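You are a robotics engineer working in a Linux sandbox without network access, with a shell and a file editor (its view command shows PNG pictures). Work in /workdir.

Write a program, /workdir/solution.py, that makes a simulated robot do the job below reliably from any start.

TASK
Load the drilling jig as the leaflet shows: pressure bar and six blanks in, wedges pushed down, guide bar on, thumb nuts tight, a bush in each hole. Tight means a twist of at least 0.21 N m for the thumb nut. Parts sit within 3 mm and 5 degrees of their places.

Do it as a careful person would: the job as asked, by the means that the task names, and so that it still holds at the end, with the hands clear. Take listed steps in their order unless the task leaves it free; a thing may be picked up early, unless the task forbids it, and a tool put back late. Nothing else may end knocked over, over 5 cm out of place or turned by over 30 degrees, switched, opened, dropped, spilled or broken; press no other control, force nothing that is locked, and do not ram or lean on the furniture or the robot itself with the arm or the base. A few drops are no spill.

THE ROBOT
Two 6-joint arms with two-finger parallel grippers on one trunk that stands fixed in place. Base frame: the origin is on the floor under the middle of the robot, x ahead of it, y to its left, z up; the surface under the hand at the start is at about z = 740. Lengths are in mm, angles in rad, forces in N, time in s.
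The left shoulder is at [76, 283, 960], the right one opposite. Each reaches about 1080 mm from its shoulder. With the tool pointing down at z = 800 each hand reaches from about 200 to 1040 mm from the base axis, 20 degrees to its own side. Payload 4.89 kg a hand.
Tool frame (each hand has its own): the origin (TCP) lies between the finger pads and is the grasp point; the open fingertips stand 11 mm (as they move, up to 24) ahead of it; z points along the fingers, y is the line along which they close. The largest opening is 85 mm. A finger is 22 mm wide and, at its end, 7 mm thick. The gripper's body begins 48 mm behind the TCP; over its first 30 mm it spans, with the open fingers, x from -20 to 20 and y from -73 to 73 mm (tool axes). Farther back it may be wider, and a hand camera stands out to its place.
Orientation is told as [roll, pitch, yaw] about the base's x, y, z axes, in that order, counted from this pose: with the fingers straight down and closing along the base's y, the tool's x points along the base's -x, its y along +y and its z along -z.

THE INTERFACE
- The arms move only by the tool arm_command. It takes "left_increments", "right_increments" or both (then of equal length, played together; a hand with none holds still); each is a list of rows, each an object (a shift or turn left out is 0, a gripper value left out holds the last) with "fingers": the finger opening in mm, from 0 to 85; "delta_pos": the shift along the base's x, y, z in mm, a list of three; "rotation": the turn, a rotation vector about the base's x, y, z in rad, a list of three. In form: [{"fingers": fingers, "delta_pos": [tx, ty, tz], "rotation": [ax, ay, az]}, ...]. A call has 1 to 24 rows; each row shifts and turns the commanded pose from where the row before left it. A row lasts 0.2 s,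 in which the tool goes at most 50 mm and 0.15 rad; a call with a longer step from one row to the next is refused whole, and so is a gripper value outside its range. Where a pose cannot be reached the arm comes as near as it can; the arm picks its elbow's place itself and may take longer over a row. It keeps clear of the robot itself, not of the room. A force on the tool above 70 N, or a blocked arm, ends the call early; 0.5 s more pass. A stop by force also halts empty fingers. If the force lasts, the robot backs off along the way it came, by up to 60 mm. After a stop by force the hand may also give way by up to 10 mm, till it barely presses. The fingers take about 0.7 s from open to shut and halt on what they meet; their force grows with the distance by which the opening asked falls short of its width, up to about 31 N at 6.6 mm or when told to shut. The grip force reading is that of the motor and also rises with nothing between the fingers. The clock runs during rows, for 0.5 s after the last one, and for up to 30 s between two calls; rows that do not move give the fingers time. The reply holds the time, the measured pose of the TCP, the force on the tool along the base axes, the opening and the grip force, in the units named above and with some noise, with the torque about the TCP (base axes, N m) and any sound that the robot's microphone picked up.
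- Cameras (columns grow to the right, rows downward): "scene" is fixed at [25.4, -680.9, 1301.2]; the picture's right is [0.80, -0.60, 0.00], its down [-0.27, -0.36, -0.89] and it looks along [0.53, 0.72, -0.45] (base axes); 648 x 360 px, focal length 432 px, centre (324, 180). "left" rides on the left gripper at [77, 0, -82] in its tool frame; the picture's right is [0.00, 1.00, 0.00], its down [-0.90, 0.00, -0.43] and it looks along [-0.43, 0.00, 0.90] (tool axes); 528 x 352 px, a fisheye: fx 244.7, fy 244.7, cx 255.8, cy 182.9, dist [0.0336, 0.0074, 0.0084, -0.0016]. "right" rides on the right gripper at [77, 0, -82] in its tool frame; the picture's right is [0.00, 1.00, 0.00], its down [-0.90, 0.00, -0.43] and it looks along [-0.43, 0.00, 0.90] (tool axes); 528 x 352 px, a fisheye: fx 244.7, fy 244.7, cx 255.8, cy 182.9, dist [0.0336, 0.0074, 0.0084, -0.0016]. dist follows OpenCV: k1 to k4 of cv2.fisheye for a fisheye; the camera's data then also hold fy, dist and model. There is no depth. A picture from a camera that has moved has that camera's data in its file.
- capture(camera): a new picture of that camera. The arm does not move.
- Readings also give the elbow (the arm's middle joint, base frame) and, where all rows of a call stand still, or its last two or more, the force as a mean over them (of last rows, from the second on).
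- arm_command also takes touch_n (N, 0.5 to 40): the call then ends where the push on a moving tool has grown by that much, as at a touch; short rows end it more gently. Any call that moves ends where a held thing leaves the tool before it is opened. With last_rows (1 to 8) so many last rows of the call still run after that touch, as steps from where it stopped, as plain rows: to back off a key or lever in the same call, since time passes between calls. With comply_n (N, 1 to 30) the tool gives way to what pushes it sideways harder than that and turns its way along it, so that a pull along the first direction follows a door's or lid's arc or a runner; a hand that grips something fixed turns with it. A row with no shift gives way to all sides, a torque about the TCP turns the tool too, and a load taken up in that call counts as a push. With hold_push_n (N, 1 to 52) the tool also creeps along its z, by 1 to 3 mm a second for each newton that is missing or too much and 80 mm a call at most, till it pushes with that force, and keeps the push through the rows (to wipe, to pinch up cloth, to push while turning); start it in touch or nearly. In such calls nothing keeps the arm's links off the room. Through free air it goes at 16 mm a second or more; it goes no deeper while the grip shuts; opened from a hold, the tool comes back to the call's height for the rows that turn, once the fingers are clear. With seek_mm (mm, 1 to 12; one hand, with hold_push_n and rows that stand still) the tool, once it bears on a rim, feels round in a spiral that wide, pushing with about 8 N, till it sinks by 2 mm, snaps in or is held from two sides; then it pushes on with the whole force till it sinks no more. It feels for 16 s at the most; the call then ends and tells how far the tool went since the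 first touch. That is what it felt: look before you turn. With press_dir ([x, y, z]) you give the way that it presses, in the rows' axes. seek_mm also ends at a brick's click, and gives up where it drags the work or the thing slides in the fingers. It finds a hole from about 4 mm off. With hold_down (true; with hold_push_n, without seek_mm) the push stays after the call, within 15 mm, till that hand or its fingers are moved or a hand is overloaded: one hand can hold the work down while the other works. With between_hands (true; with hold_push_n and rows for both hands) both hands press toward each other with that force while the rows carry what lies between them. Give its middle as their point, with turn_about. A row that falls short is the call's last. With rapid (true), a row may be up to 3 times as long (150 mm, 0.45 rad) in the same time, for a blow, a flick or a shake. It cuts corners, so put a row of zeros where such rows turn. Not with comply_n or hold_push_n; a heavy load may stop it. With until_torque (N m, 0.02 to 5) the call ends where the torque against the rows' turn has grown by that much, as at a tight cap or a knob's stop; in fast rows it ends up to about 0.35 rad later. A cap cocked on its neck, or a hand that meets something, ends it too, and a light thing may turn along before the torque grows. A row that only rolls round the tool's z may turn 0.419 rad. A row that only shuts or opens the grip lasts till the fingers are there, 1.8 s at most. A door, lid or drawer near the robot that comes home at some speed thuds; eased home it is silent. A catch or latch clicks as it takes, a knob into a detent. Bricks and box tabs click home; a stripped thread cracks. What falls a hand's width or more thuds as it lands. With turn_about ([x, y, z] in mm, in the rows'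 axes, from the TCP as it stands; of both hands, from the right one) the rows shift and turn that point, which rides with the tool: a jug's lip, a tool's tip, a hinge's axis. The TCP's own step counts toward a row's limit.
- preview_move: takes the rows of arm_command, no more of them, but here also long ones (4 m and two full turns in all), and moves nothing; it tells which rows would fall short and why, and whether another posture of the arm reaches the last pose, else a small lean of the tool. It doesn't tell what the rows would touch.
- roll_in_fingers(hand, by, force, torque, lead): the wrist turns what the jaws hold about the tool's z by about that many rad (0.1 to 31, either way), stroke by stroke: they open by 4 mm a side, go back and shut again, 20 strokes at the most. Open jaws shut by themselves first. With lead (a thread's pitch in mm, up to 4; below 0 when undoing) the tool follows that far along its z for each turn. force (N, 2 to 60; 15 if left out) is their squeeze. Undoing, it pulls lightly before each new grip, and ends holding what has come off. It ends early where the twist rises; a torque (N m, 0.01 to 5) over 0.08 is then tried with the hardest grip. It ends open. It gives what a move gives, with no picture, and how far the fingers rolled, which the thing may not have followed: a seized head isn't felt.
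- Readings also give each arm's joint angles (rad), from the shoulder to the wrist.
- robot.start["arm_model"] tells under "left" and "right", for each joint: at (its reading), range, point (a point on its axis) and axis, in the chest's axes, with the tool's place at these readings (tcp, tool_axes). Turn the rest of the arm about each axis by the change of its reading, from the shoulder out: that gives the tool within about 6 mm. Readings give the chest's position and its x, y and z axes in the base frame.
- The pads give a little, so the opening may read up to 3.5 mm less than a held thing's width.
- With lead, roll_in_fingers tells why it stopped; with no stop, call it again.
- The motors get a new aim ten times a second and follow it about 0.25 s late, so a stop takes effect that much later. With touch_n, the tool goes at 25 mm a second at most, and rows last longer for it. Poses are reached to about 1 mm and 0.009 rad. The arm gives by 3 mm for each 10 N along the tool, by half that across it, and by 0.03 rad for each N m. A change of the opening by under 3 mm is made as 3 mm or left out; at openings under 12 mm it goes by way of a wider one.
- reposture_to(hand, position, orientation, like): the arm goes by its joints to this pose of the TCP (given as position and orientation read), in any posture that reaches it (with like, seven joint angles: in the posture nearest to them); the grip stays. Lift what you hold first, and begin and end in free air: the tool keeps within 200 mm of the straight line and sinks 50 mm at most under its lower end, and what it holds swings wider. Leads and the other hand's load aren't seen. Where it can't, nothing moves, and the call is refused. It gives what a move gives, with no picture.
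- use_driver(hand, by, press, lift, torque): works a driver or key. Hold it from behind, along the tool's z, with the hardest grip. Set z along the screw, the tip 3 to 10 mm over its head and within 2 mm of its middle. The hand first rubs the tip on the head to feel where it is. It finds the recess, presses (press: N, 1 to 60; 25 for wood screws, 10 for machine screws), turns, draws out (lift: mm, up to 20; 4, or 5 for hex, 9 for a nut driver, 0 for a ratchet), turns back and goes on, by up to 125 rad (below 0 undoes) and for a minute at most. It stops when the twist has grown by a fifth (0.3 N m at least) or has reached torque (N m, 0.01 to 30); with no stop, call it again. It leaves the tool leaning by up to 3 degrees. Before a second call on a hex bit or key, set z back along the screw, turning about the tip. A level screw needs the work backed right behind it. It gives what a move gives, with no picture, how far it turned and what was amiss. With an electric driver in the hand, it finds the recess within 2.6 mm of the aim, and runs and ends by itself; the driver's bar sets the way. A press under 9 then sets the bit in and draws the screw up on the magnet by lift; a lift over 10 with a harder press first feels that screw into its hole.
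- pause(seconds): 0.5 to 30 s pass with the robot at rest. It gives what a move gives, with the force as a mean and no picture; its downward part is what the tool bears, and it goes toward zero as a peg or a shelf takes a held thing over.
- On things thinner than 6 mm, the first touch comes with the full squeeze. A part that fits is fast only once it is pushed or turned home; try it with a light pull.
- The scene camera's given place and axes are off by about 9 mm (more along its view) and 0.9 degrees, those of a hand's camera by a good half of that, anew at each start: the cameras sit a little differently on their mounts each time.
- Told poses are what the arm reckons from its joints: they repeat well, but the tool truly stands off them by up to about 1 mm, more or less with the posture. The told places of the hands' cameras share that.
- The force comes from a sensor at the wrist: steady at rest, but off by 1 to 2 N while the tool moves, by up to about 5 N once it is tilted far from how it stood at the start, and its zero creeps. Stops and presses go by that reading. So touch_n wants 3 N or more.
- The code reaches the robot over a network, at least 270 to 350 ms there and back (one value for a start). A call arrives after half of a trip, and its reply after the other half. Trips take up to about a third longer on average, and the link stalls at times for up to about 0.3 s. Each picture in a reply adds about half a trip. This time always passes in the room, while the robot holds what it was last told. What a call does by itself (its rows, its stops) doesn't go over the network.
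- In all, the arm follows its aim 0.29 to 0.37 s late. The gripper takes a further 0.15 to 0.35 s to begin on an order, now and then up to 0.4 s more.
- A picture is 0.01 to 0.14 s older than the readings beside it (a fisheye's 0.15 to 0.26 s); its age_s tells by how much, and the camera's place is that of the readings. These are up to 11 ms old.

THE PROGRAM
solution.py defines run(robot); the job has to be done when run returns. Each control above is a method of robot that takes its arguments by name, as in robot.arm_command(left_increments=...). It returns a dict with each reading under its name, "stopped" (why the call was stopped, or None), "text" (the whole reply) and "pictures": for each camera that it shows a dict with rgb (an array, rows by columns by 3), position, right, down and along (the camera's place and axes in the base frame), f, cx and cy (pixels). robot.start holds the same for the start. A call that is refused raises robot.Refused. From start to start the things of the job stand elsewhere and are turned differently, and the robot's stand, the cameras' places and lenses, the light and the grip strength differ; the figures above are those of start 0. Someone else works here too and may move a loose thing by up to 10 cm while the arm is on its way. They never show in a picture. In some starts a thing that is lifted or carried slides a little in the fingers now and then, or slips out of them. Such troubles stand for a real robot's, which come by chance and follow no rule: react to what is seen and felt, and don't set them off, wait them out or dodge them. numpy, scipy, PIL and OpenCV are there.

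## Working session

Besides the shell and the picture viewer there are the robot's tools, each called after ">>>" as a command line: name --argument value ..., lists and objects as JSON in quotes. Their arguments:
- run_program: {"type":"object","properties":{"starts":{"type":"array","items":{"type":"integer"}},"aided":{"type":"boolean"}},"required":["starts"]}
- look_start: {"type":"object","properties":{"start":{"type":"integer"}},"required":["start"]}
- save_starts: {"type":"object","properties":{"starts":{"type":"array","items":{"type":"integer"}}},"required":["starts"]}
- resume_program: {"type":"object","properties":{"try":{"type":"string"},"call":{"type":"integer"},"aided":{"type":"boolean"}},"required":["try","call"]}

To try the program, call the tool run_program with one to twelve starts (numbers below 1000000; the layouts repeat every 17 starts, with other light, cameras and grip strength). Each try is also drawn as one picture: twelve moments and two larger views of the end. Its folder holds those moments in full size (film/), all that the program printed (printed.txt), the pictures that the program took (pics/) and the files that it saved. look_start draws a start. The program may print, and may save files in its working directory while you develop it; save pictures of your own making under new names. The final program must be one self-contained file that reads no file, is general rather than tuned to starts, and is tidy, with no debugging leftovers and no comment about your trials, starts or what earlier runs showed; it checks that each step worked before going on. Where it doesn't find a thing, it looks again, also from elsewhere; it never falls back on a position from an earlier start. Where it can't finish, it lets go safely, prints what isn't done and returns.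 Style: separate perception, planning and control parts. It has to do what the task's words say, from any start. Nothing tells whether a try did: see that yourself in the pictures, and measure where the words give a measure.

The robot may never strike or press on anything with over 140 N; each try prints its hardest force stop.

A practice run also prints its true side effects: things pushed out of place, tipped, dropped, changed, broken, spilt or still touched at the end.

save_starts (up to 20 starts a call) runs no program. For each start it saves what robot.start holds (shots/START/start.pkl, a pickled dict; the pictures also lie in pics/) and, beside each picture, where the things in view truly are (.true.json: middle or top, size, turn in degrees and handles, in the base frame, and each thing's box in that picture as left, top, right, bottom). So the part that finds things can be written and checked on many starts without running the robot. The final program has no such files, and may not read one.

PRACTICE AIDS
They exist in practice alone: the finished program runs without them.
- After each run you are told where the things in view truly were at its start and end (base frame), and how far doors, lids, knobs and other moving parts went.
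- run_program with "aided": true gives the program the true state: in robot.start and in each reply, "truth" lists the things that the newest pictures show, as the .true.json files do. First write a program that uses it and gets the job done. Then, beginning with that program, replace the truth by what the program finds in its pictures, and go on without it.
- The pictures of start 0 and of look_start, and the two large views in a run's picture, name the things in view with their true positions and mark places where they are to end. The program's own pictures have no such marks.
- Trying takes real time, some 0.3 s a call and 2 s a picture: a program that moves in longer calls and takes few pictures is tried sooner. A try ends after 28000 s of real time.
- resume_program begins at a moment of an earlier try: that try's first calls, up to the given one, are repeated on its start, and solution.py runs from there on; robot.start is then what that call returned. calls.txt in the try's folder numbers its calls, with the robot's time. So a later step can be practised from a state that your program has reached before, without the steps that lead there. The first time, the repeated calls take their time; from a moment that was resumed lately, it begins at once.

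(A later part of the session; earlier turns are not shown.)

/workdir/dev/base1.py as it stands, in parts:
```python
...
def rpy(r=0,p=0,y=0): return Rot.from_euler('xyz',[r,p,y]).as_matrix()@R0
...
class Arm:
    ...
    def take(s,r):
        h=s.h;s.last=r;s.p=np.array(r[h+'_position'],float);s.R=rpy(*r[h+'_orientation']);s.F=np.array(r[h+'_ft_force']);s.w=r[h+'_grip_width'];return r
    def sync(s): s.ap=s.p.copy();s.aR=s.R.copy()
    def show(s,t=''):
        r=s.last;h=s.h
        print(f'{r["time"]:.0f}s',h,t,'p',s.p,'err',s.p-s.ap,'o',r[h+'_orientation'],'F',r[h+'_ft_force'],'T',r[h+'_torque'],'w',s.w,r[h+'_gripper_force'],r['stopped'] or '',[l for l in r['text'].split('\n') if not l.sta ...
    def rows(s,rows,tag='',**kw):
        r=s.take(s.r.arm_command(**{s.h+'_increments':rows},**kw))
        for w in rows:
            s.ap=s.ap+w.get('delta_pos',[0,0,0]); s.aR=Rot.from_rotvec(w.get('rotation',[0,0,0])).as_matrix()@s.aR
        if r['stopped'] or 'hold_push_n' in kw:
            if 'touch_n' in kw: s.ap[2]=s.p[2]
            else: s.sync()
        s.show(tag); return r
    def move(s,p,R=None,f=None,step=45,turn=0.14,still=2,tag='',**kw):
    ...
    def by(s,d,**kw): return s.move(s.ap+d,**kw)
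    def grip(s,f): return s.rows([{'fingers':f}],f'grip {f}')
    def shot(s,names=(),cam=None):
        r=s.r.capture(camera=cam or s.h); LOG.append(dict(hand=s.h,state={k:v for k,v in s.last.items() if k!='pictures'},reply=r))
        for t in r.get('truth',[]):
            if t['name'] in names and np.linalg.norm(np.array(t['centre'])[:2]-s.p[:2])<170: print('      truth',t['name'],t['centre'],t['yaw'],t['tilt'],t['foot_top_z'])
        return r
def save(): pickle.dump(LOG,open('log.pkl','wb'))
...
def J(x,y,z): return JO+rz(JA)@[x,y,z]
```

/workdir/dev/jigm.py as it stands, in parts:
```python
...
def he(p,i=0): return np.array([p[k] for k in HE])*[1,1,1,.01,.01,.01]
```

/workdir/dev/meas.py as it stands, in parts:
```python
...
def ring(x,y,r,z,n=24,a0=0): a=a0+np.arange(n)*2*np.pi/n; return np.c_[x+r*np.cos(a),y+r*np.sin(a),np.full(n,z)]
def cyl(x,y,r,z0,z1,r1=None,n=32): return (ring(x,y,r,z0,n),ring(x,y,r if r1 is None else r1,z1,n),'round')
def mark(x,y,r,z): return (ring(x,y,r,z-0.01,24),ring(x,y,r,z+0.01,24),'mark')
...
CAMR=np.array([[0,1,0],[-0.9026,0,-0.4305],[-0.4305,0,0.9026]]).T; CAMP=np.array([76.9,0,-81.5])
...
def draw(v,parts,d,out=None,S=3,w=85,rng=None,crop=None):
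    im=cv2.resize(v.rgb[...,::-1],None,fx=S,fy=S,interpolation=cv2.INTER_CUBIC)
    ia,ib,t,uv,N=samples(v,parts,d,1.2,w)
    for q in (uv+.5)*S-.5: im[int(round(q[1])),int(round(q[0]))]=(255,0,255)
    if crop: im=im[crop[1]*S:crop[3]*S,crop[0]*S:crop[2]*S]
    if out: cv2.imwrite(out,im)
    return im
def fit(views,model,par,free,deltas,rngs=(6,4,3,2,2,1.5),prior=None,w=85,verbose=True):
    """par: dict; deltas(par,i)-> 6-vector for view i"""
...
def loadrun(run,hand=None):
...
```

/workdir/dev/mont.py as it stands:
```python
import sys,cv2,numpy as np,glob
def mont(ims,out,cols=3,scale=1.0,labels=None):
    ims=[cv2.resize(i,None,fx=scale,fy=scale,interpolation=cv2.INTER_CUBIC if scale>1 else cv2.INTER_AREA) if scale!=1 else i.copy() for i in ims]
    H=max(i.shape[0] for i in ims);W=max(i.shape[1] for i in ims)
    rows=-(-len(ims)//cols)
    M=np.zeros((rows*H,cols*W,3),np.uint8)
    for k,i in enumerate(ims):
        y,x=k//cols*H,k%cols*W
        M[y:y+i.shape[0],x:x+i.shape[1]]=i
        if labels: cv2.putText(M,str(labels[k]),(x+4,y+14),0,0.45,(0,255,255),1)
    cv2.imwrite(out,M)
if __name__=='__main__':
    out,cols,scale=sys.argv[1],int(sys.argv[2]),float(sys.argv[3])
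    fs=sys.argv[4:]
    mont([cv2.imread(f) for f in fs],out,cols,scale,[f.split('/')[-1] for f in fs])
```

```bash
cd /workdir/dev; cat > t7.py <<'EOF'
from jigm import *
from mont import mont
P,H,HL=pickle.load(open('p3.pkl','rb'))
vs=loadrun(sys.argv[1] if False else '007_start0','right')
def nut(p):
    a=p['a']/100
    return [cyl(p['x'],p['y'],9.5,p['z'],p['z']+8),(ring(p['x'],p['y'],16.1,p['z']+8,8,a),ring(p['x'],p['y'],16.1,p['z']+20,8,a),'flat'),mark(p['x'],p['y'],4.4,p['z']+20)]
ims=[]
for n,w in(('207',29.7),('212',29.7),('215',29.7),('219',45),('223',45),('227',45)):
    v=vs[n+'_right']; Rt=v.R@CAMR.T; pt=v.p-Rt@CAMP
    best=None
    for a in(0,20,40,60):
        q=fit([v],nut,dict(H,x=pt[0],y=pt[1],z=pt[2]-28.8,a=a),['x','y','z','a'],he,rngs=(5,3,2,1.5),verbose=False,w=w)
        if best is None or q['_mad']<best['_mad']: best=q
    q=best; print(n,pt,[round(float(q[k]),2) for k in 'xyza'],q['_mad'])
    ims.append(draw(v,nut(q),he(q),w=w,crop=(200,180,310,290),S=4))
mont(ims,'../v/a.png',3)
EOF
python3 t7.py
```

```text
207 [ 579.312 -396.381  808.161] [579.5, -396.51, 780.06, 1.04] 0.08441852602203363
212 [ 638.445 -116.316  943.048] [638.37, -116.2, 914.26, -4.12] 0.07240607992785693
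215 [ 637.867 -115.966  934.38 ] [637.6, -116.27, 906.91, 38.54] 0.05387192068296144
219 [ 637.62  -115.57   933.126] [637.72, -115.73, 903.59, 36.64] 0.05897040115079563
223 [ 638.231 -115.246  932.079] [637.94, -115.55, 902.09, 34.66] 0.05077322820258226
227 [ 638.45  -114.58   931.748] [637.9, -115.71, 900.87, 31.54] 0.06534949462992706
```

View /workdir/v/a.png

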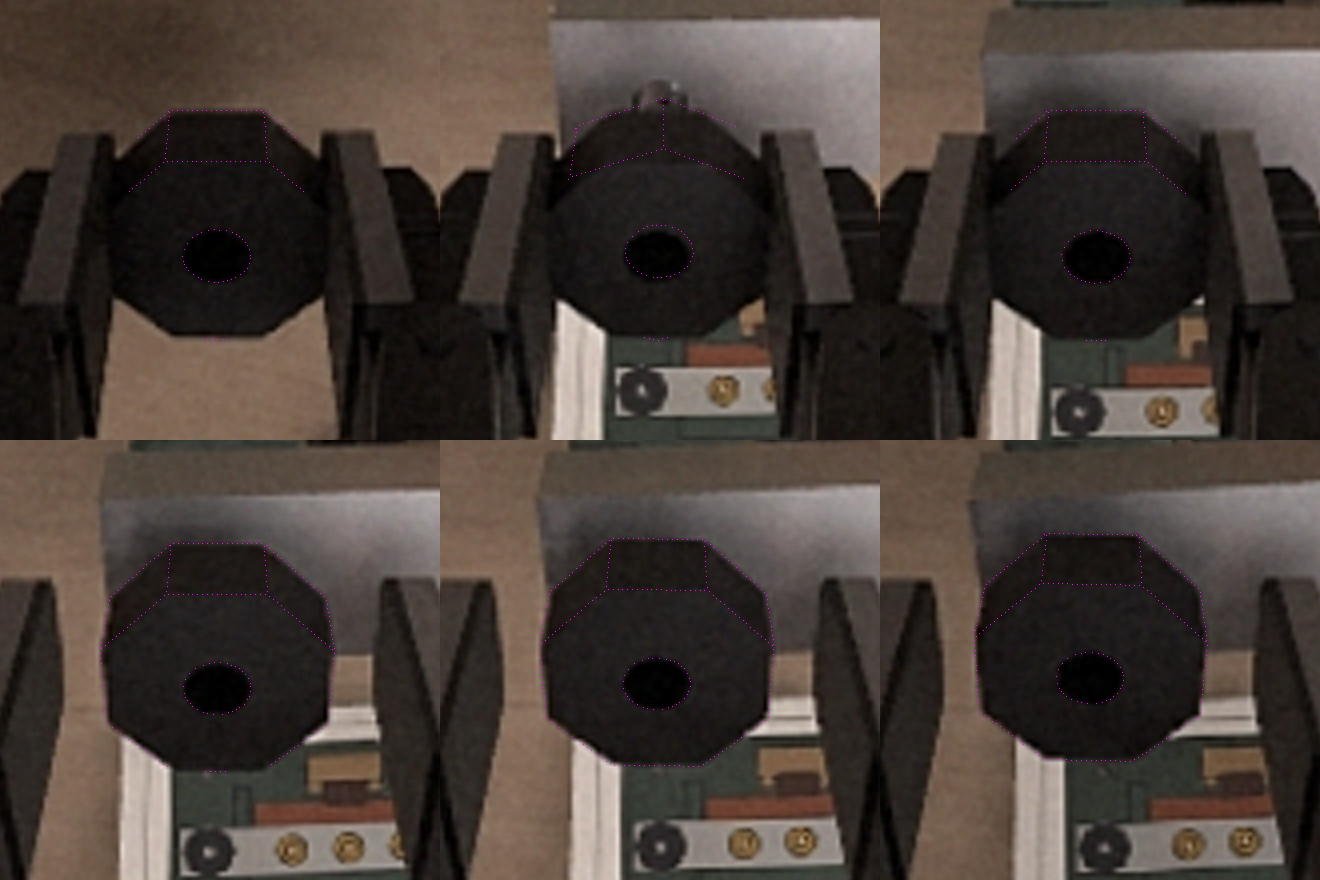

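```bash
cd /workdir; tail -8 runs/007_start0/calls.txt; cat > dev/ex6.py <<'EOF'
def extra(r): return {k:v for k,v in r.items() if k not in('text','pictures','truth') and not k.startswith(('left_','right_','chest'))}
def run(robot):
    r=robot.arm_command(left_increments=[{'delta_pos':[0,0,0]}]); robot.start=r
    R=Arm(robot,'right');L=Arm(robot,'left')
    R.move(J(135.1,0,161+28.8),rpy(),still=3)
    for k in range(2):
        r=R.take(robot.roll_in_fingers(hand='right',by=31,force=15,lead=1.25,torque=0.27)); R.sync(); R.show('roll'); print(extra(r))
        R.shot(['thumb nut'])
        if r['fingers rolled']<30: break
    save()
EOF
cat dev/base1.py dev/ex6.py > solution.py
```

```text
181 347.4 s capture
182 347.9 s capture
183 378.8 s roll_in_fingers
184 379.1 s capture
185 379.5 s capture
186 411.8 s roll_in_fingers
187 412.1 s capture
188 412.6 s capture
```

>>> resume_program --try "007_start0" --call 186

```text
start 0: the program ran to its end; ended at 485 s after 4 calls; force stops 0; side effects: none; picture: runs/008_start0/film.png
truly, at the start (base frame, mm): pressure bar middle [468.0, 87.0, 765.0], turned 129.0 degrees; guide bar middle [622.0, -196.0, 748.0], turned -4.0 degrees; slat blank middle [474.0, 284.0, 806.0], turned -88.0 degrees; slat blank middle [522.0, 286.0, 806.0], turned -88.0 degrees; slat blank middle [570.0, 288.0, 806.0], turned -88.0 degrees; slat blank middle [618.0, 290.0, 806.0], turned -88.0 degrees; slat blank middle [572.0, 232.0, 806.0], turned -88.0 degrees; slat blank middle [620.0, 234.0, 806.0], turned -88.0 degrees; clamping wedge middle [476.0, 228.0, 786.0], turned -88.0 degrees; clamping wedge middle [524.0, 230.0, 786.0], turned -88.0 degrees; drill bush middle [439.0, -156.0, 753.0], turned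 138.0 degrees; drill bush middle [489.0, -317.0, 753.0], turned -161.0 degrees; drill bush middle [448.0, -48.0, 753.0], turned -61.0 degrees; drill bush middle [471.0, -99.0, 753.0], turned -25.0 degrees; drill bush middle [722.0, 66.0, 753.0], turned -86.0 degrees; drill bush middle [762.0, -309.0, 753.0], turned -112.0 degrees
truly, at the end (base frame, mm): pressure bar middle [617.0, 20.0, 785.0], turned 90.0 degrees; guide bar middle [638.0, 19.0, 888.0], turned -90.0 degrees; slat blank middle [638.0, -65.0, 820.0], turned -90.0 degrees; slat blank middle [638.0, -31.0, 820.0], turned -90.0 degrees; slat blank middle [638.0, 3.0, 820.0], turned -90.0 degrees; slat blank middle [638.0, 37.0, 820.0], turned -90.0 degrees; slat blank middle [638.0, 105.0, 820.0], turned -90.0 degrees; slat blank middle [638.0, 71.0, 820.0], turned -90.0 degrees; clamping wedge middle [603.0, -31.0, 806.0], turned -90.0 degrees; clamping wedge middle [603.0, 71.0, 806.0], turned -90.0 degrees; drill bush middle [439.0, -156.0, 753.0], turned 138.0 degrees; drill bush middle [489.0, -317.0, 753.0], turned -161.0 degrees; drill bush middle [448.0, -48.0, 753.0], turned -61.0 degrees; drill bush middle [471.0, -99.0, 753.0], turned -25.0 degrees; drill bush middle [722.0, 66.0, 753.0], turned -86.0 degrees; drill bush middle [762.0, -309.0, 753.0], turned -112.0 degrees
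415s right  p [ 638.1 -116.4  929.7] err [-0.1 -0.6 -0.1] o [0.0, -0.004, 0.0] F [-0.1, -0.2, 1.2] T [0.04, -0.02, 0.02] w 44.9 0.0  []
485s right roll p [ 638.2 -114.7  928.7] err [0. 0. 0.] o [0.002, -0.003, -2.44] F [-0.4, -0.4, 0.8] T [0.06, -0.06, 0.01] w 44.9 0.1  ['fingers rolled: 18.151', 'strokes: 7']
{'stopped': None, 'time': 484.7, 'fingers rolled': 18.151, 'strokes': 7}
```

```bash
cd /workdir; tail -5 runs/008_start0/calls.txt; cat > dev/ex6.py <<'EOF'
def extra(r): return {k:v for k,v in r.items() if k not in('text','pictures','truth') and not k.startswith(('left_','right_','chest'))}
def run(robot):
    r=robot.arm_command(left_increments=[{'delta_pos':[0,0,0]}]); robot.start=r
    R=Arm(robot,'right');L=Arm(robot,'left')
    for k in range(3):
        r=R.take(robot.roll_in_fingers(hand='right',by=12,force=15,lead=1.25,torque=0.27)); R.sync(); R.show('roll'); print(extra(r)); print(repr(r['text'][:80]),repr(r['text'][-150:]))
        R.shot(['thumb nut'])
    save()
EOF
cat dev/base1.py dev/ex6.py > solution.py
```

```text
186 411.8 s roll_in_fingers
187 413.0 s arm_command
188 414.8 s arm_command
189 484.7 s roll_in_fingers
190 485.0 s capture
```

>>> resume_program --try "008_start0" --call 189

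```text
start 0: the program ran to its end; ended at 549 s after 7 calls; force stops 0; side effects: none; picture: runs/009_start0/film.png
truly, at the start (base frame, mm): pressure bar middle [468.0, 87.0, 765.0], turned 129.0 degrees; guide bar middle [622.0, -196.0, 748.0], turned -4.0 degrees; slat blank middle [474.0, 284.0, 806.0], turned -88.0 degrees; slat blank middle [522.0, 286.0, 806.0], turned -88.0 degrees; slat blank middle [570.0, 288.0, 806.0], turned -88.0 degrees; slat blank middle [618.0, 290.0, 806.0], turned -88.0 degrees; slat blank middle [572.0, 232.0, 806.0], turned -88.0 degrees; slat blank middle [620.0, 234.0, 806.0], turned -88.0 degrees; clamping wedge middle [476.0, 228.0, 786.0], turned -88.0 degrees; clamping wedge middle [524.0, 230.0, 786.0], turned -88.0 degrees; drill bush middle [439.0, -156.0, 753.0], turned 138.0 degrees; drill bush middle [489.0, -317.0, 753.0], turned -161.0 degrees; drill bush middle [448.0, -48.0, 753.0], turned -61.0 degrees; drill bush middle [471.0, -99.0, 753.0], turned -25.0 degrees; drill bush middle [722.0, 66.0, 753.0], turned -86.0 degrees; drill bush middle [762.0, -309.0, 753.0], turned -112.0 degrees
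truly, at the end (base frame, mm): pressure bar middle [617.0, 20.0, 785.0], turned 90.0 degrees; guide bar middle [638.0, 19.0, 888.0], turned -90.0 degrees; slat blank middle [638.0, -65.0, 820.0], turned -90.0 degrees; slat blank middle [638.0, -31.0, 820.0], turned -90.0 degrees; slat blank middle [638.0, 3.0, 820.0], turned -90.0 degrees; slat blank middle [638.0, 37.0, 820.0], turned -90.0 degrees; slat blank middle [638.0, 105.0, 820.0], turned -90.0 degrees; slat blank middle [638.0, 71.0, 820.0], turned -90.0 degrees; clamping wedge middle [603.0, -31.0, 806.0], turned -90.0 degrees; clamping wedge middle [603.0, 71.0, 806.0], turned -90.0 degrees; drill bush middle [439.0, -156.0, 753.0], turned 138.0 degrees; drill bush middle [489.0, -317.0, 753.0], turned -161.0 degrees; drill bush middle [448.0, -48.0, 753.0], turned -61.0 degrees; drill bush middle [471.0, -99.0, 753.0], turned -25.0 degrees; drill bush middle [762.0, -309.0, 753.0], turned -112.0 degrees; thumb nut middle [857.0, -242.0, 750.0], turned -161.0 degrees
522s right roll p [ 638.  -114.8  928.6] err [0. 0. 0.] o [-0.002, 0.0, 0.673] F [-0.8, -0.2, 1.4] T [0.05, -0.12, 0.02] w 44.9 0.1 the twist at the wrist rose to the torque asked for ['fingers rolled: 3.159', 'strokes: 4']
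{'stopped': 'the twist at the wrist rose to the torque asked for', 'time': 521.7, 'fingers rolled': 3.159, 'strokes': 4}
'time: 521.7\nleft_position: [500.9, 349.6, 1049.6]\nleft_orientation: [0.007, 0.00' 'xes: [[1.0, 0.0, 0.0], [0.0, 1.0, 0.0], [0.0, 0.0, 1.0]]\nfingers rolled: 3.159\nstrokes: 4\nstopped: the twist at the wrist rose to the torque asked for'
535s right roll p [ 638.1 -114.8  928.7] err [0. 0. 0.] o [0.002, 0.0, 0.655] F [-0.4, -0.3, 1.2] T [0.04, -0.06, 0.02] w 44.9 0.1 the twist at the wrist rose to the torque asked for ['fingers rolled: 0.0', 'strokes: 2']
{'stopped': 'the twist at the wrist rose to the torque asked for', 'time': 534.6, 'fingers rolled': 0.0, 'strokes': 2}
'time: 534.6\nleft_position: [500.9, 349.6, 1049.6]\nleft_orientation: [0.007, 0.00' ' axes: [[1.0, 0.0, 0.0], [0.0, 1.0, 0.0], [0.0, 0.0, 1.0]]\nfingers rolled: 0.0\nstrokes: 2\nstopped: the twist at the wrist rose to the torque asked for'
548s right roll p [ 638.2 -114.8  928.7] err [0. 0. 0.] o [0.004, -0.002, 0.65] F [-0.8, 0.0, 0.9] T [0.01, -0.11, 0.01] w 44.9 0.1 the twist at the wrist rose to the torque asked for ['fingers rolled: 0.0', 'strokes: 2']
{'stopped': 'the twist at the wrist rose to the torque asked for', 'time': 548.1, 'fingers rolled': 0.0, 'strokes': 2}
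'time: 548.1\nleft_position: [500.9, 349.6, 1049.6]\nleft_orientation: [0.007, 0.00' ' axes: [[1.0, 0.0, 0.0], [0.0, 1.0, 0.0], [0.0, 0.0, 1.0]]\nfingers rolled: 0.0\nstrokes: 2\nstopped: the twist at the wrist rose to the torque asked for'
```

```bash
cd /workdir; tail -8 runs/009_start0/calls.txt; cd dev; sed -i "s/loadrun(sys.argv\[1\] if False else '007_start0','right')/loadrun(sys.argv[1],'right')/; s/^for n,w in.*/for n in vs:\n    w=45/; s/vs\[n+'_right'\]/vs[n]/; s/^from mont/import sys\nfrom mont/" t7.py; python3 t7.py 009_start0
```

```text
189 484.7 s roll_in_fingers
190 485.9 s arm_command
191 521.7 s roll_in_fingers
192 522.0 s capture
193 534.6 s roll_in_fingers
194 535.0 s capture
195 548.1 s roll_in_fingers
196 548.4 s capture
237_right [ 637.857 -115.496  928.539] [637.78, -115.77, 896.62, 25.31] 0.05998050797860574
239_right [ 638.1   -115.662  928.548] [637.95, -115.89, 896.57, 23.0] 0.08095684804224297
241_right [ 638.259 -115.616  928.655] [637.87, -115.94, 896.75, 22.86] 0.06371152917904144
```

```bash
cd /workdir; cat > dev/ex7.py <<'EOF'
def run(robot):
    r=robot.arm_command(left_increments=[{'delta_pos':[0,0,0]}]); robot.start=r
    R=Arm(robot,'right');L=Arm(robot,'left')
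    R.move([637.9,-115.5,927.5],rpy(0,0,0.245+np.pi/8),still=3)
    R.grip(0); R.by([0,0,0],still=4); R.shot()
    for k in range(14):
        R.rows([{'rotation':[0,0,-0.012]},{},{},{}],f'cw {k}')
        if R.last['right_torque'][2]>0.45: break
    R.shot()
    for k in range(16):
        R.rows([{'rotation':[0,0,0.012]},{},{},{}],f'ccw {k}')
    R.shot(); R.grip(45)
    save()
EOF
cat dev/base1.py dev/ex7.py > solution.py
```

```text
(no output)
```

>>> resume_program --try "009_start0" --call 191

```text
start 0: the program ran to its end; ended at 586 s after 38 calls; force stops 0; side effects: none; picture: runs/010_start0/film.png
truly, at the start (base frame, mm): pressure bar middle [468.0, 87.0, 765.0], turned 129.0 degrees; guide bar middle [622.0, -196.0, 748.0], turned -4.0 degrees; slat blank middle [474.0, 284.0, 806.0], turned -88.0 degrees; slat blank middle [522.0, 286.0, 806.0], turned -88.0 degrees; slat blank middle [570.0, 288.0, 806.0], turned -88.0 degrees; slat blank middle [618.0, 290.0, 806.0], turned -88.0 degrees; slat blank middle [572.0, 232.0, 806.0], turned -88.0 degrees; slat blank middle [620.0, 234.0, 806.0], turned -88.0 degrees; clamping wedge middle [476.0, 228.0, 786.0], turned -88.0 degrees; clamping wedge middle [524.0, 230.0, 786.0], turned -88.0 degrees; drill bush middle [439.0, -156.0, 753.0], turned 138.0 degrees; drill bush middle [489.0, -317.0, 753.0], turned -161.0 degrees; drill bush middle [448.0, -48.0, 753.0], turned -61.0 degrees; drill bush middle [471.0, -99.0, 753.0], turned -25.0 degrees; drill bush middle [722.0, 66.0, 753.0], turned -86.0 degrees; drill bush middle [762.0, -309.0, 753.0], turned -112.0 degrees
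truly, at the end (base frame, mm): pressure bar middle [617.0, 20.0, 785.0], turned 90.0 degrees; guide bar middle [638.0, 19.0, 888.0], turned -90.0 degrees; slat blank middle [638.0, -65.0, 820.0], turned -90.0 degrees; slat blank middle [638.0, -31.0, 820.0], turned -90.0 degrees; slat blank middle [638.0, 3.0, 820.0], turned -90.0 degrees; slat blank middle [638.0, 37.0, 820.0], turned -90.0 degrees; slat blank middle [638.0, 105.0, 820.0], turned -90.0 degrees; slat blank middle [638.0, 71.0, 820.0], turned -90.0 degrees; clamping wedge middle [603.0, -31.0, 806.0], turned -90.0 degrees; clamping wedge middle [603.0, 71.0, 806.0], turned -90.0 degrees; drill bush middle [439.0, -156.0, 753.0], turned 138.0 degrees; drill bush middle [489.0, -317.0, 753.0], turned -161.0 degrees; drill bush middle [448.0, -48.0, 753.0], turned -61.0 degrees; drill bush middle [471.0, -99.0, 753.0], turned -25.0 degrees; drill bush middle [762.0, -309.0, 753.0], turned -112.0 degrees; thumb nut middle [857.0, -242.0, 750.0], turned -161.0 degrees
, 1.6, 1.6] T [-0.33, -0.06, 0.27] w 29.9 30.5  []
556s right ccw 0 p [ 637.  -115.7  927.4] err [-0.9 -0.2 -0.1] o [0.005, 0.002, 0.483] F [-3.1, 2.4, 1.3] T [0.4, 0.2, 0.28] w 29.7 30.9  []
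558s right ccw 1 p [ 637.1 -115.7  927.4] err [-0.8 -0.2 -0.1] o [0.005, 0.001, 0.492] F [-2.4, 2.4, 1.3] T [0.43, 0.21, 0.1] w 29.7 30.3  []
560s right ccw 2 p [ 637.2 -115.6  927.4] err [-0.7 -0.1 -0.1] o [0.003, 0.002, 0.501] F [-3.5, 2.9, 1.0] T [0.3, 0.09, -0.1] w 29.7 31.0  []
562s right ccw 3 p [ 637.2 -115.6  927.4] err [-0.7 -0.1 -0.1] o [0.002, 0.002, 0.515] F [-4.5, 2.2, 1.6] T [-0.2, -0.22, -0.21] w 29.7 30.5  []
564s right ccw 4 p [ 637.3 -115.6  927.4] err [-0.6 -0.1 -0.1] o [0.003, 0.002, 0.527] F [-2.7, 1.6, 1.1] T [0.4, -0.12, -0.27] w 29.7 31.1  []
565s right ccw 5 p [ 637.2 -115.6  927.4] err [-0.7 -0.1 -0.1] o [0.002, 0.0, 0.541] F [-3.4, 1.4, 1.3] T [0.19, -0.18, -0.34] w 29.7 31.3  []
567s right ccw 6 p [ 637.3 -115.6  927.3] err [-0.6 -0.1 -0.2] o [0.005, 0.002, 0.546] F [-3.3, 1.7, 2.0] T [-0.14, 0.07, -0.04] w 29.7 30.7  []
569s right ccw 7 p [ 637.3 -115.6  927.3] err [-0.6 -0.1 -0.2] o [0.003, 0.002, 0.56] F [-4.5, 1.9, 2.1] T [-0.21, -0.15, -0.1] w 29.7 31.2  []
571s right ccw 8 p [ 637.3 -115.6  927.3] err [-0.6 -0.1 -0.2] o [0.004, 0.002, 0.574] F [0.5, -0.8, 0.4] T [0.23, -0.26, -0.34] w 29.7 31.5  []
573s right ccw 9 p [ 637.3 -115.6  927.3] err [-0.6 -0.1 -0.2] o [0.003, 0.002, 0.588] F [-2.3, -0.3, 0.8] T [-0.25, -0.35, -0.07] w 29.7 30.9  []
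574s right ccw 10 p [ 637.3 -115.6  927.2] err [-0.6 -0.1 -0.3] o [0.003, 0.0, 0.595] F [-2.0, -0.2, 0.9] T [-0.26, -0.45, -0.11] w 29.7 30.6  []
576s right ccw 11 p [ 637.3 -115.6  927.2] err [-0.6 -0.1 -0.3] o [0.003, 0.0, 0.609] F [0.9, -0.8, 0.4] T [0.33, -0.02, -0.29] w 29.7 31.0  []
578s right ccw 12 p [ 637.3 -115.6  927.1] err [-0.6 -0.1 -0.4] o [0.003, 0.0, 0.623] F [-2.9, 0.2, 2.2] T [-0.26, -0.23, -0.02] w 29.7 30.3  []
580s right ccw 13 p [ 637.3 -115.6  927.1] err [-0.6 -0.1 -0.4] o [0.004, 0.0, 0.637] F [-1.0, 0.1, 0.2] T [-0.27, -0.6, -0.2] w 29.7 30.4  []
582s right ccw 14 p [ 637.4 -115.4  927.1] err [-0.5  0.1 -0.4] o [0.004, 0.0, 0.644] F [-1.6, 0.4, 0.2] T [-0.33, -0.52, -0.19] w 29.7 30.9  []
584s right ccw 15 p [ 637.4 -115.4  927.1] err [-0.5  0.1 -0.4] o [0.004, 0.0, 0.66] F [-0.8, -0.1, 0.4] T [-0.18, -0.56, -0.18] w 29.7 31.0  []
586s right grip 45 p [ 637.6 -115.4  927.5] err [-0.3  0.1  0. ] o [0.003, 0.0, 0.661] F [-0.5, 0.0, 0.5] T [0.02, -0.06, 0.01] w 44.9 0.0  []
```

```bash
cd /workdir; cut -c1-220 runs/010_start0/printed.txt
```

```text
525s right  p [ 637.3 -115.9  927.6] err [-0.6 -0.4  0.1] o [-0.002, 0.0, 0.644] F [-0.3, -1.0, 1.5] T [0.15, -0.04, 0.01] w 44.9 0.0  []
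527s right grip 0 p [ 637.1 -115.7  927.7] err [-0.8 -0.2  0.2] o [0.0, 0.0, 0.644] F [-2.2, 1.1, 3.0] T [-0.15, 0.05, 0.22] w 29.7 30.8  []
529s right  p [ 637.1 -115.7  927.6] err [-0.8 -0.2  0.1] o [-0.002, 0.0, 0.644] F [0.1, 0.7, 1.4] T [0.47, 0.34, 0.08] w 29.7 30.7  []
531s right cw 0 p [ 637.1 -115.7  927.6] err [-0.8 -0.2  0.1] o [0.003, 0.002, 0.633] F [-4.3, 2.2, 2.7] T [-0.02, 0.14, 0.34] w 29.7 30.7  []
533s right cw 1 p [ 637.1 -115.7  927.6] err [-0.8 -0.2  0.1] o [0.002, 0.0, 0.619] F [-2.9, 1.0, 1.9] T [0.17, 0.36, 0.01] w 29.7 30.5  []
535s right cw 2 p [ 637.1 -115.8  927.5] err [-0.8 -0.3  0. ] o [0.005, 0.0, 0.612] F [-2.4, 2.6, 1.4] T [0.39, 0.33, 0.25] w 29.7 31.0  []
536s right cw 3 p [ 637.  -115.8  927.5] err [-0.9 -0.3  0. ] o [0.002, -0.002, 0.6] F [-3.4, 1.0, 1.5] T [0.33, -0.04, 0.01] w 29.7 30.7  []
538s right cw 4 p [ 637.1 -115.8  927.5] err [-0.8 -0.3  0. ] o [0.005, 0.0, 0.588] F [-3.2, 1.6, 1.6] T [0.57, 0.11, 0.09] w 29.7 31.0  []
540s right cw 5 p [ 637.  -115.8  927.5] err [-0.9 -0.3  0. ] o [0.004, -0.002, 0.576] F [-4.2, 2.9, 1.2] T [0.06, 0.1, 0.39] w 29.7 31.0  []
542s right cw 6 p [ 637.  -115.8  927.4] err [-0.9 -0.3 -0.1] o [0.007, -0.002, 0.564] F [-3.8, 2.7, 1.2] T [0.33, 0.18, 0.38] w 29.7 31.2  []
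544s right cw 7 p [ 637.  -115.8  927.5] err [-0.9 -0.3  0. ] o [0.004, -0.003, 0.553] F [-4.7, 3.2, 2.1] T [-0.47, -0.03, 0.39] w 29.7 31.1  []
545s right cw 8 p [ 637.1 -115.7  927.5] err [-0.8 -0.2  0. ] o [0.006, 0.005, 0.541] F [-3.1, 3.7, 1.5] T [-0.37, 0.05, 0.44] w 29.7 31.0  []
547s right cw 9 p [ 637.  -115.7  927.5] err [-0.9 -0.2  0. ] o [0.002, 0.002, 0.53] F [-4.3, 1.2, 1.3] T [0.05, -0.17, 0.11] w 29.7 30.8  []
549s right cw 10 p [ 637.1 -115.7  927.4] err [-0.8 -0.2 -0.1] o [0.005, 0.004, 0.52] F [-3.7, 2.1, 1.7] T [-0.19, -0.1, 0.09] w 29.7 30.8  []
551s right cw 11 p [ 637.  -115.7  927.4] err [-0.9 -0.2 -0.1] o [0.004, 0.0, 0.51] F [-3.4, 2.8, 1.1] T [0.44, 0.22, 0.33] w 29.9 31.3  []
552s right cw 12 p [ 637.  -115.7  927.4] err [-0.9 -0.2 -0.1] o [0.007, 0.002, 0.491] F [-4.1, 3.2, 1.9] T [-0.53, -0.02, 0.39] w 29.9 31.1  []
554s right cw 13 p [ 636.9 -115.7  927.4] err [-1.  -0.2 -0.1] o [0.003, 0.0, 0.481] F [-4.4, 1.6, 1.6] T [-0.33, -0.06, 0.27] w 29.9 30.5  []
556s right ccw 0 p [ 637.  -115.7  927.4] err [-0.9 -0.2 -0.1] o [0.005, 0.002, 0.483] F [-3.1, 2.4, 1.3] T [0.4, 0.2, 0.28] w 29.7 30.9  []
558s right ccw 1 p [ 637.1 -115.7  927.4] err [-0.8 -0.2 -0.1] o [0.005, 0.001, 0.492] F [-2.4, 2.4, 1.3] T [0.43, 0.21, 0.1] w 29.7 30.3  []
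560s right ccw 2 p [ 637.2 -115.6  927.4] err [-0.7 -0.1 -0.1] o [0.003, 0.002, 0.501] F [-3.5, 2.9, 1.0] T [0.3, 0.09, -0.1] w 29.7 31.0  []
562s right ccw 3 p [ 637.2 -115.6  927.4] err [-0.7 -0.1 -0.1] o [0.002, 0.002, 0.515] F [-4.5, 2.2, 1.6] T [-0.2, -0.22, -0.21] w 29.7 30.5  []
564s right ccw 4 p [ 637.3 -115.6  927.4] err [-0.6 -0.1 -0.1] o [0.003, 0.002, 0.527] F [-2.7, 1.6, 1.1] T [0.4, -0.12, -0.27] w 29.7 31.1  []
565s right ccw 5 p [ 637.2 -115.6  927.4] err [-0.7 -0.1 -0.1] o [0.002, 0.0, 0.541] F [-3.4, 1.4, 1.3] T [0.19, -0.18, -0.34] w 29.7 31.3  []
567s right ccw 6 p [ 637.3 -115.6  927.3] err [-0.6 -0.1 -0.2] o [0.005, 0.002, 0.546] F [-3.3, 1.7, 2.0] T [-0.14, 0.07, -0.04] w 29.7 30.7  []
569s right ccw 7 p [ 637.3 -115.6  927.3] err [-0.6 -0.1 -0.2] o [0.003, 0.002, 0.56] F [-4.5, 1.9, 2.1] T [-0.21, -0.15, -0.1] w 29.7 31.2  []
571s right ccw 8 p [ 637.3 -115.6  927.3] err [-0.6 -0.1 -0.2] o [0.004, 0.002, 0.574] F [0.5, -0.8, 0.4] T [0.23, -0.26, -0.34] w 29.7 31.5  []
573s right ccw 9 p [ 637.3 -115.6  927.3] err [-0.6 -0.1 -0.2] o [0.003, 0.002, 0.588] F [-2.3, -0.3, 0.8] T [-0.25, -0.35, -0.07] w 29.7 30.9  []
574s right ccw 10 p [ 637.3 -115.6  927.2] err [-0.6 -0.1 -0.3] o [0.003, 0.0, 0.595] F [-2.0, -0.2, 0.9] T [-0.26, -0.45, -0.11] w 29.7 30.6  []
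576s right ccw 11 p [ 637.3 -115.6  927.2] err [-0.6 -0.1 -0.3] o [0.003, 0.0, 0.609] F [0.9, -0.8, 0.4] T [0.33, -0.02, -0.29] w 29.7 31.0  []
578s right ccw 12 p [ 637.3 -115.6  927.1] err [-0.6 -0.1 -0.4] o [0.003, 0.0, 0.623] F [-2.9, 0.2, 2.2] T [-0.26, -0.23, -0.02] w 29.7 30.3  []
580s right ccw 13 p [ 637.3 -115.6  927.1] err [-0.6 -0.1 -0.4] o [0.004, 0.0, 0.637] F [-1.0, 0.1, 0.2] T [-0.27, -0.6, -0.2] w 29.7 30.4  []
582s right ccw 14 p [ 637.4 -115.4  927.1] err [-0.5  0.1 -0.4] o [0.004, 0.0, 0.644] F [-1.6, 0.4, 0.2] T [-0.33, -0.52, -0.19] w 29.7 30.9  []
584s right ccw 15 p [ 637.4 -115.4  927.1] err [-0.5  0.1 -0.4] o [0.004, 0.0, 0.66] F [-0.8, -0.1, 0.4] T [-0.18, -0.56, -0.18] w 29.7 31.0  []
586s right grip 45 p [ 637.6 -115.4  927.5] err [-0.3  0.1  0. ] o [0.003, 0.0, 0.661] F [-0.5, 0.0, 0.5] T [0.02, -0.06, 0.01] w 44.9 0.0  []
```

```bash
cd /workdir/dev; sed -i 's/    w=45/    w=float(sys.argv[2]) if len(sys.argv)>2 else 45/' t7.py; python3 t7.py 010_start0 29.7; python3 - <<'EOF'
import pickle
L=pickle.load(open('/workdir/runs/010_start0/log.pkl','rb'))
print(L[1]['state']['text'])
EOF
```

```text
242_right [ 637.357 -115.979  927.627] [637.88, -115.76, 896.8, 25.44] 0.05285149770870732
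258_right [ 637.308 -116.271  927.322] [637.98, -115.86, 896.38, 14.55] 0.07264141766863458
276_right [ 637.616 -115.931  926.91 ] [638.3, -115.28, 895.82, 25.4] 0.041764229865291234
time: 554.3
left_position: [500.8, 349.6, 1049.6]
left_orientation: [0.007, 0.002, -0.002]
left_ft_force: [-0.4, -1.1, -0.5]
left_mean force: [-0.24, -0.72, -0.72]
left_torque: [0.17, -0.07, 0.01]
left_grip_width: 85.1
left_gripper_force: 0.0
left_joint angles: [-0.141, -0.131, 0.0, 1.932, 1.801, 1.578, -0.143]
left_elbow: [6.0, 405.0, 1381.1]
right_position: [636.9, -115.7, 927.4]
right_orientation: [0.003, 0.0, 0.481]
right_ft_force: [-4.4, 1.6, 1.6]
right_mean force: [-3.77, 1.76, 1.46]
right_torque: [-0.33, -0.06, 0.27]
right_grip_width: 29.9
right_gripper_force: 30.5
right_joint angles: [0.278, 0.454, 0.0, 1.573, 2.025, 1.567, -0.204]
right_elbow: [237.0, -362.1, 1341.8]
right joints allow a turn about the tool's z of: [3.142, -2.793]
chest position: [-0.1, 0.2, 960.0]
chest axes: [[1.0, 0.0, 0.0001], [0.0, 1.0, -0.0001], [-0.0001, 0.0001, 1.0]]
```

View /workdir/v/a.png

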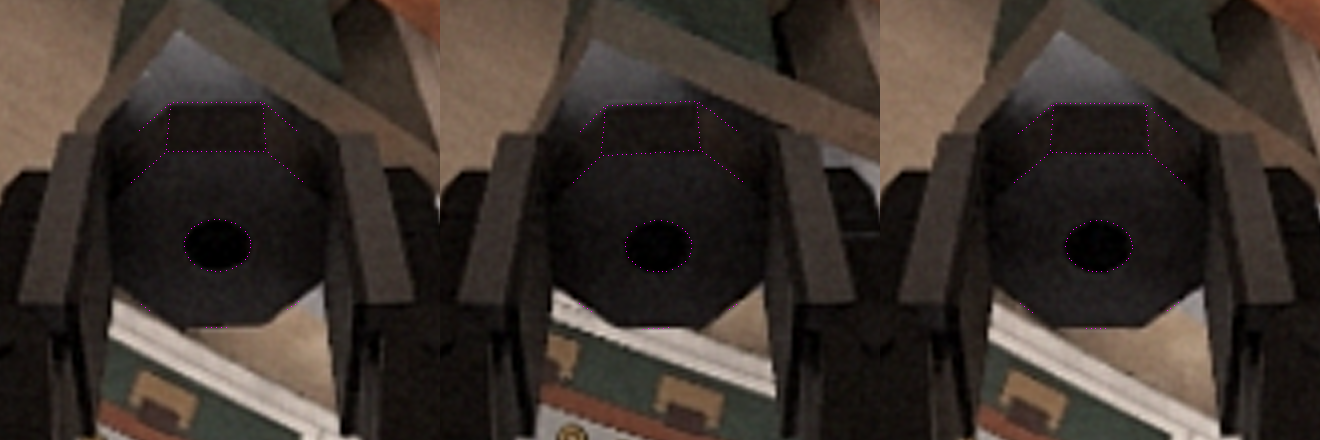

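```bash
cd /workdir; cat > dev/ex7.py <<'EOF'
def run(robot):
    r=robot.arm_command(left_increments=[{'delta_pos':[0,0,0]}]); robot.start=r
    R=Arm(robot,'right');L=Arm(robot,'left')
    R.move([637.9,-115.5,927.5],rpy(0,0,0.245+np.pi/8),still=3)
    R.grip(0); R.by([0,0,0],still=4); R.shot()
    R.show=lambda *a:None
    def sweep(n,d):
        for k in range(n):
            T=[]
            for j in range(8):
                r=R.rows([{'rotation':[0,0,d/8]}]); T.append(r['right_torque'][2])
                if r['stopped'] or 'sound' in r['text'] or 'heard' in r['text']: print(r['text'][-200:])
            print('yaw',r['right_orientation'][2],'T',np.round(np.mean(T),3),np.round(np.std(T),3),'w',R.w)
            if k%3==2: R.shot()
    sweep(9,0.1); R.shot(); sweep(24,-0.1); R.shot(); R.grip(45); R.shot()
    save()
EOF
cat dev/base1.py dev/ex7.py > solution.py
```

```text
(no output)
```

>>> resume_program --try "009_start0" --call 191

```text
start 0: the program ran to its end; ended at 854 s after 284 calls; force stops 0; side effects: none; picture: runs/011_start0/film.png
truly, at the start (base frame, mm): pressure bar middle [468.0, 87.0, 765.0], turned 129.0 degrees; guide bar middle [622.0, -196.0, 748.0], turned -4.0 degrees; slat blank middle [474.0, 284.0, 806.0], turned -88.0 degrees; slat blank middle [522.0, 286.0, 806.0], turned -88.0 degrees; slat blank middle [570.0, 288.0, 806.0], turned -88.0 degrees; slat blank middle [618.0, 290.0, 806.0], turned -88.0 degrees; slat blank middle [572.0, 232.0, 806.0], turned -88.0 degrees; slat blank middle [620.0, 234.0, 806.0], turned -88.0 degrees; clamping wedge middle [476.0, 228.0, 786.0], turned -88.0 degrees; clamping wedge middle [524.0, 230.0, 786.0], turned -88.0 degrees; drill bush middle [439.0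, -156.0, 753.0], turned 138.0 degrees; drill bush middle [489.0, -317.0, 753.0], turned -161.0 degrees; drill bush middle [448.0, -48.0, 753.0], turned -61.0 degrees; drill bush middle [471.0, -99.0, 753.0], turned -25.0 degrees; drill bush middle [722.0, 66.0, 753.0], turned -86.0 degrees; drill bush middle [762.0, -309.0, 753.0], turned -112.0 degrees
truly, at the end (base frame, mm): pressure bar middle [617.0, 20.0, 785.0], turned 90.0 degrees; guide bar middle [638.0, 19.0, 888.0], turned -90.0 degrees; slat blank middle [638.0, -65.0, 820.0], turned -90.0 degrees; slat blank middle [638.0, -31.0, 820.0], turned -90.0 degrees; slat blank middle [638.0, 3.0, 820.0], turned -90.0 degrees; slat blank middle [638.0, 37.0, 820.0], turned -90.0 degrees; slat blank middle [638.0, 105.0, 820.0], turned -90.0 degrees; slat blank middle [638.0, 71.0, 820.0], turned -90.0 degrees; clamping wedge middle [603.0, -31.0, 806.0], turned -90.0 degrees; clamping wedge middle [603.0, 71.0, 806.0], turned -90.0 degrees; drill bush middle [439.0, -156.0, 753.0], turned 138.0 degrees; drill bush middle [489.0, -317.0, 753.0], turned -161.0 degrees; drill bush middle [448.0, -48.0, 753.0], turned -61.0 degrees; drill bush middle [471.0, -99.0, 753.0], turned -25.0 degrees; drill bush middle [722.0, 66.0, 753.0], turned -86.0 degrees; drill bush middle [762.0, -309.0, 753.0], turned -112.0 degrees
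525s right  p [ 637.3 -115.9  927.6] err [-0.6 -0.4  0.1] o [-0.002, 0.0, 0.644] F [-0.3, -1.0, 1.5] T [0.15, -0.04, 0.01] w 44.9 0.0  []
527s right grip 0 p [ 637.1 -115.7  927.7] err [-0.8 -0.2  0.2] o [0.0, 0.0, 0.644] F [-2.2, 1.1, 3.0] T [-0.15, 0.05, 0.22] w 29.7 30.8  []
529s right  p [ 637.1 -115.7  927.6] err [-0.8 -0.2  0.1] o [-0.002, 0.0, 0.644] F [0.1, 0.7, 1.4] T [0.47, 0.34, 0.08] w 29.7 30.7  []
yaw 0.735 T -0.115 0.086 w 29.7
yaw 0.84 T -0.021 0.068 w 29.7
yaw 0.944 T -0.02 0.007 w 29.7
yaw 1.037 T -0.024 0.007 w 29.7
yaw 1.14 T -0.024 0.005 w 29.7
yaw 1.243 T -0.029 0.003 w 29.7
yaw 1.34 T -0.021 0.003 w 29.7
yaw 1.443 T -0.024 0.007 w 29.7
yaw 1.546 T -0.021 0.003 w 29.7
yaw 1.443 T 0.04 0.007 w 29.7
yaw 1.342 T 0.042 0.007 w 29.7
yaw 1.247 T 0.044 0.005 w 29.7
yaw 1.141 T 0.041 0.006 w 29.7
yaw 1.047 T 0.035 0.007 w 29.7
yaw 0.943 T 0.039 0.003 w 29.7
yaw 0.843 T 0.046 0.014 w 29.7
yaw 0.74 T 0.062 0.089 w 29.7
yaw 0.646 T 0.17 0.094 w 29.7
yaw 0.553 T 0.31 0.124 w 29.7
yaw 0.455 T 0.41 0.114 w 29.9
yaw 0.358 T 0.546 0.108 w 30.4
yaw 0.255 T 0.594 0.062 w 30.8
yaw 0.153 T 0.458 0.115 w 31.2
yaw 0.054 T 0.482 0.054 w 31.7
yaw -0.051 T 0.45 0.035 w 31.7
yaw -0.155 T 0.364 0.055 w 31.9
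yaw -0.251 T 0.312 0.04 w 31.7
yaw -0.356 T 0.211 0.041 w 31.2
yaw -0.464 T 0.069 0.075 w 30.4
yaw -0.553 T 0.134 0.163 w 29.7
yaw -0.646 T 0.525 0.121 w 29.9
yaw -0.747 T 0.574 0.045 w 30.4
yaw -0.85 T 0.534 0.02 w 31.2
```

```bash
cd /workdir; cut -c1-220 runs/011_start0/printed.txt; cd dev; python3 t7.py 011_start0 29.7
```

```text
525s right  p [ 637.3 -115.9  927.6] err [-0.6 -0.4  0.1] o [-0.002, 0.0, 0.644] F [-0.3, -1.0, 1.5] T [0.15, -0.04, 0.01] w 44.9 0.0  []
527s right grip 0 p [ 637.1 -115.7  927.7] err [-0.8 -0.2  0.2] o [0.0, 0.0, 0.644] F [-2.2, 1.1, 3.0] T [-0.15, 0.05, 0.22] w 29.7 30.8  []
529s right  p [ 637.1 -115.7  927.6] err [-0.8 -0.2  0.1] o [-0.002, 0.0, 0.644] F [0.1, 0.7, 1.4] T [0.47, 0.34, 0.08] w 29.7 30.7  []
yaw 0.735 T -0.115 0.086 w 29.7
yaw 0.84 T -0.021 0.068 w 29.7
yaw 0.944 T -0.02 0.007 w 29.7
yaw 1.037 T -0.024 0.007 w 29.7
yaw 1.14 T -0.024 0.005 w 29.7
yaw 1.243 T -0.029 0.003 w 29.7
yaw 1.34 T -0.021 0.003 w 29.7
yaw 1.443 T -0.024 0.007 w 29.7
yaw 1.546 T -0.021 0.003 w 29.7
yaw 1.443 T 0.04 0.007 w 29.7
yaw 1.342 T 0.042 0.007 w 29.7
yaw 1.247 T 0.044 0.005 w 29.7
yaw 1.141 T 0.041 0.006 w 29.7
yaw 1.047 T 0.035 0.007 w 29.7
yaw 0.943 T 0.039 0.003 w 29.7
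yaw 0.843 T 0.046 0.014 w 29.7
yaw 0.74 T 0.062 0.089 w 29.7
yaw 0.646 T 0.17 0.094 w 29.7
yaw 0.553 T 0.31 0.124 w 29.7
yaw 0.455 T 0.41 0.114 w 29.9
yaw 0.358 T 0.546 0.108 w 30.4
yaw 0.255 T 0.594 0.062 w 30.8
yaw 0.153 T 0.458 0.115 w 31.2
yaw 0.054 T 0.482 0.054 w 31.7
yaw -0.051 T 0.45 0.035 w 31.7
yaw -0.155 T 0.364 0.055 w 31.9
yaw -0.251 T 0.312 0.04 w 31.7
yaw -0.356 T 0.211 0.041 w 31.2
yaw -0.464 T 0.069 0.075 w 30.4
yaw -0.553 T 0.134 0.163 w 29.7
yaw -0.646 T 0.525 0.121 w 29.9
yaw -0.747 T 0.574 0.045 w 30.4
yaw -0.85 T 0.534 0.02 w 31.2
243_right [ 637.357 -115.979  927.627] [637.8, -115.75, 896.86, 23.2] 0.043616958838996536
269_right [ 637.478 -116.294  927.27 ] [633.71, -121.37, 903.62, 53.8] 0.18256445615044442
295_right [ 637.876 -116.633  927.12 ] [636.25, -121.86, 902.41, 18.27] 0.18338736141080136
321_right [ 638.135 -116.502  927.327] [638.14, -118.37, 899.12, 39.45] 0.05122313883839086
322_right [ 638.135 -116.502  927.327] [638.14, -118.25, 898.99, 39.28] 0.04555667064920248
348_right [ 637.845 -116.518  927.223] [635.03, -123.18, 904.6, -3.67] 0.150085426532664
373_right [ 637.638 -116.331  927.154] [634.75, -115.27, 897.8, 56.56] 0.10463508257139877
399_right [ 637.637 -116.082  927.475] [638.33, -115.52, 896.28, 25.85] 0.05286147836156196
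425_right [ 637.224 -115.996  928.1  ] [635.26, -119.02, 902.59, -2.06] 0.0956381459978371
451_right [ 637.64  -115.839  927.733] [638.09, -115.59, 896.48, 60.11] 0.0974379635106279
477_right [ 637.709 -115.701  927.289] [637.6, -115.86, 896.68, -15.43] 0.048063948394172974
502_right [ 638.002 -115.664  927.595] [638.2, -115.8, 896.37, 59.37] 0.05673242450122171
528_right [ 637.996 -115.358  928.109] [637.89, -115.31, 897.07, 46.01] 0.08506310756964769
529_right [ 637.876 -115.272  928.373] [637.73, -115.4, 897.1, 50.24] 0.04670317771119059
531_right [ 637.789 -116.384  927.783] [637.7, -115.5, 897.1, 48.08] 0.04515898795004905
```

```bash
cd /workdir; cat > dev/ex8.py <<'EOF'
def run(robot):
    r=robot.arm_command(left_increments=[{'delta_pos':[0,0,0]}]); robot.start=r
    R=Arm(robot,'right');L=Arm(robot,'left')
    R.by([0,0,80])
    B=[(439,-156),(489,-317),(448,-48),(471,-99),(762,-309)]
    offs=[(0,0),(0.8,0),(0,1.3),(-2,0),(0,-3)]
    for k,(b,o) in enumerate(zip(B,offs)):
        print('---- bush',k,o)
        n=np.array([*b,0.]); a=0 if k!=3 else 0
        R.move(n+[0,0,1000],rpy(0,0,-np.pi/2),f=30); R.move(n+[0,0,830]); R.shot()
        R.move(n+[0,0,740+16+24],step=20); R.shot(); R.grip(0)
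        R.by([0,0,50],step=15); R.shot(['drill bush']); R.by([0,0,170])
        u=-85+34*k
        R.move(J(u+o[0],o[1],260),rpy(0,0,-np.pi/2)); R.move(J(u+o[0],o[1],156.4+40+6),step=20); R.shot(['drill bush'])
        r=R.move(J(u+o[0],o[1],156.4+26-4),step=3,touch_n=5,still=0,tag='down'); R.by([0,0,0]); R.shot(['drill bush'])
        if R.p[2]>740+156.4+26+3:
            r=R.rows([{}]*5,'seek',hold_push_n=10,seek_mm=4); print(r['text'][-300:]); R.shot(['drill bush'])
        R.grip(26); R.by([0,0,70]); R.shot(['drill bush'])
    save()
EOF
cat dev/base1.py dev/ex8.py > solution.py
```

```text
(no output)
```

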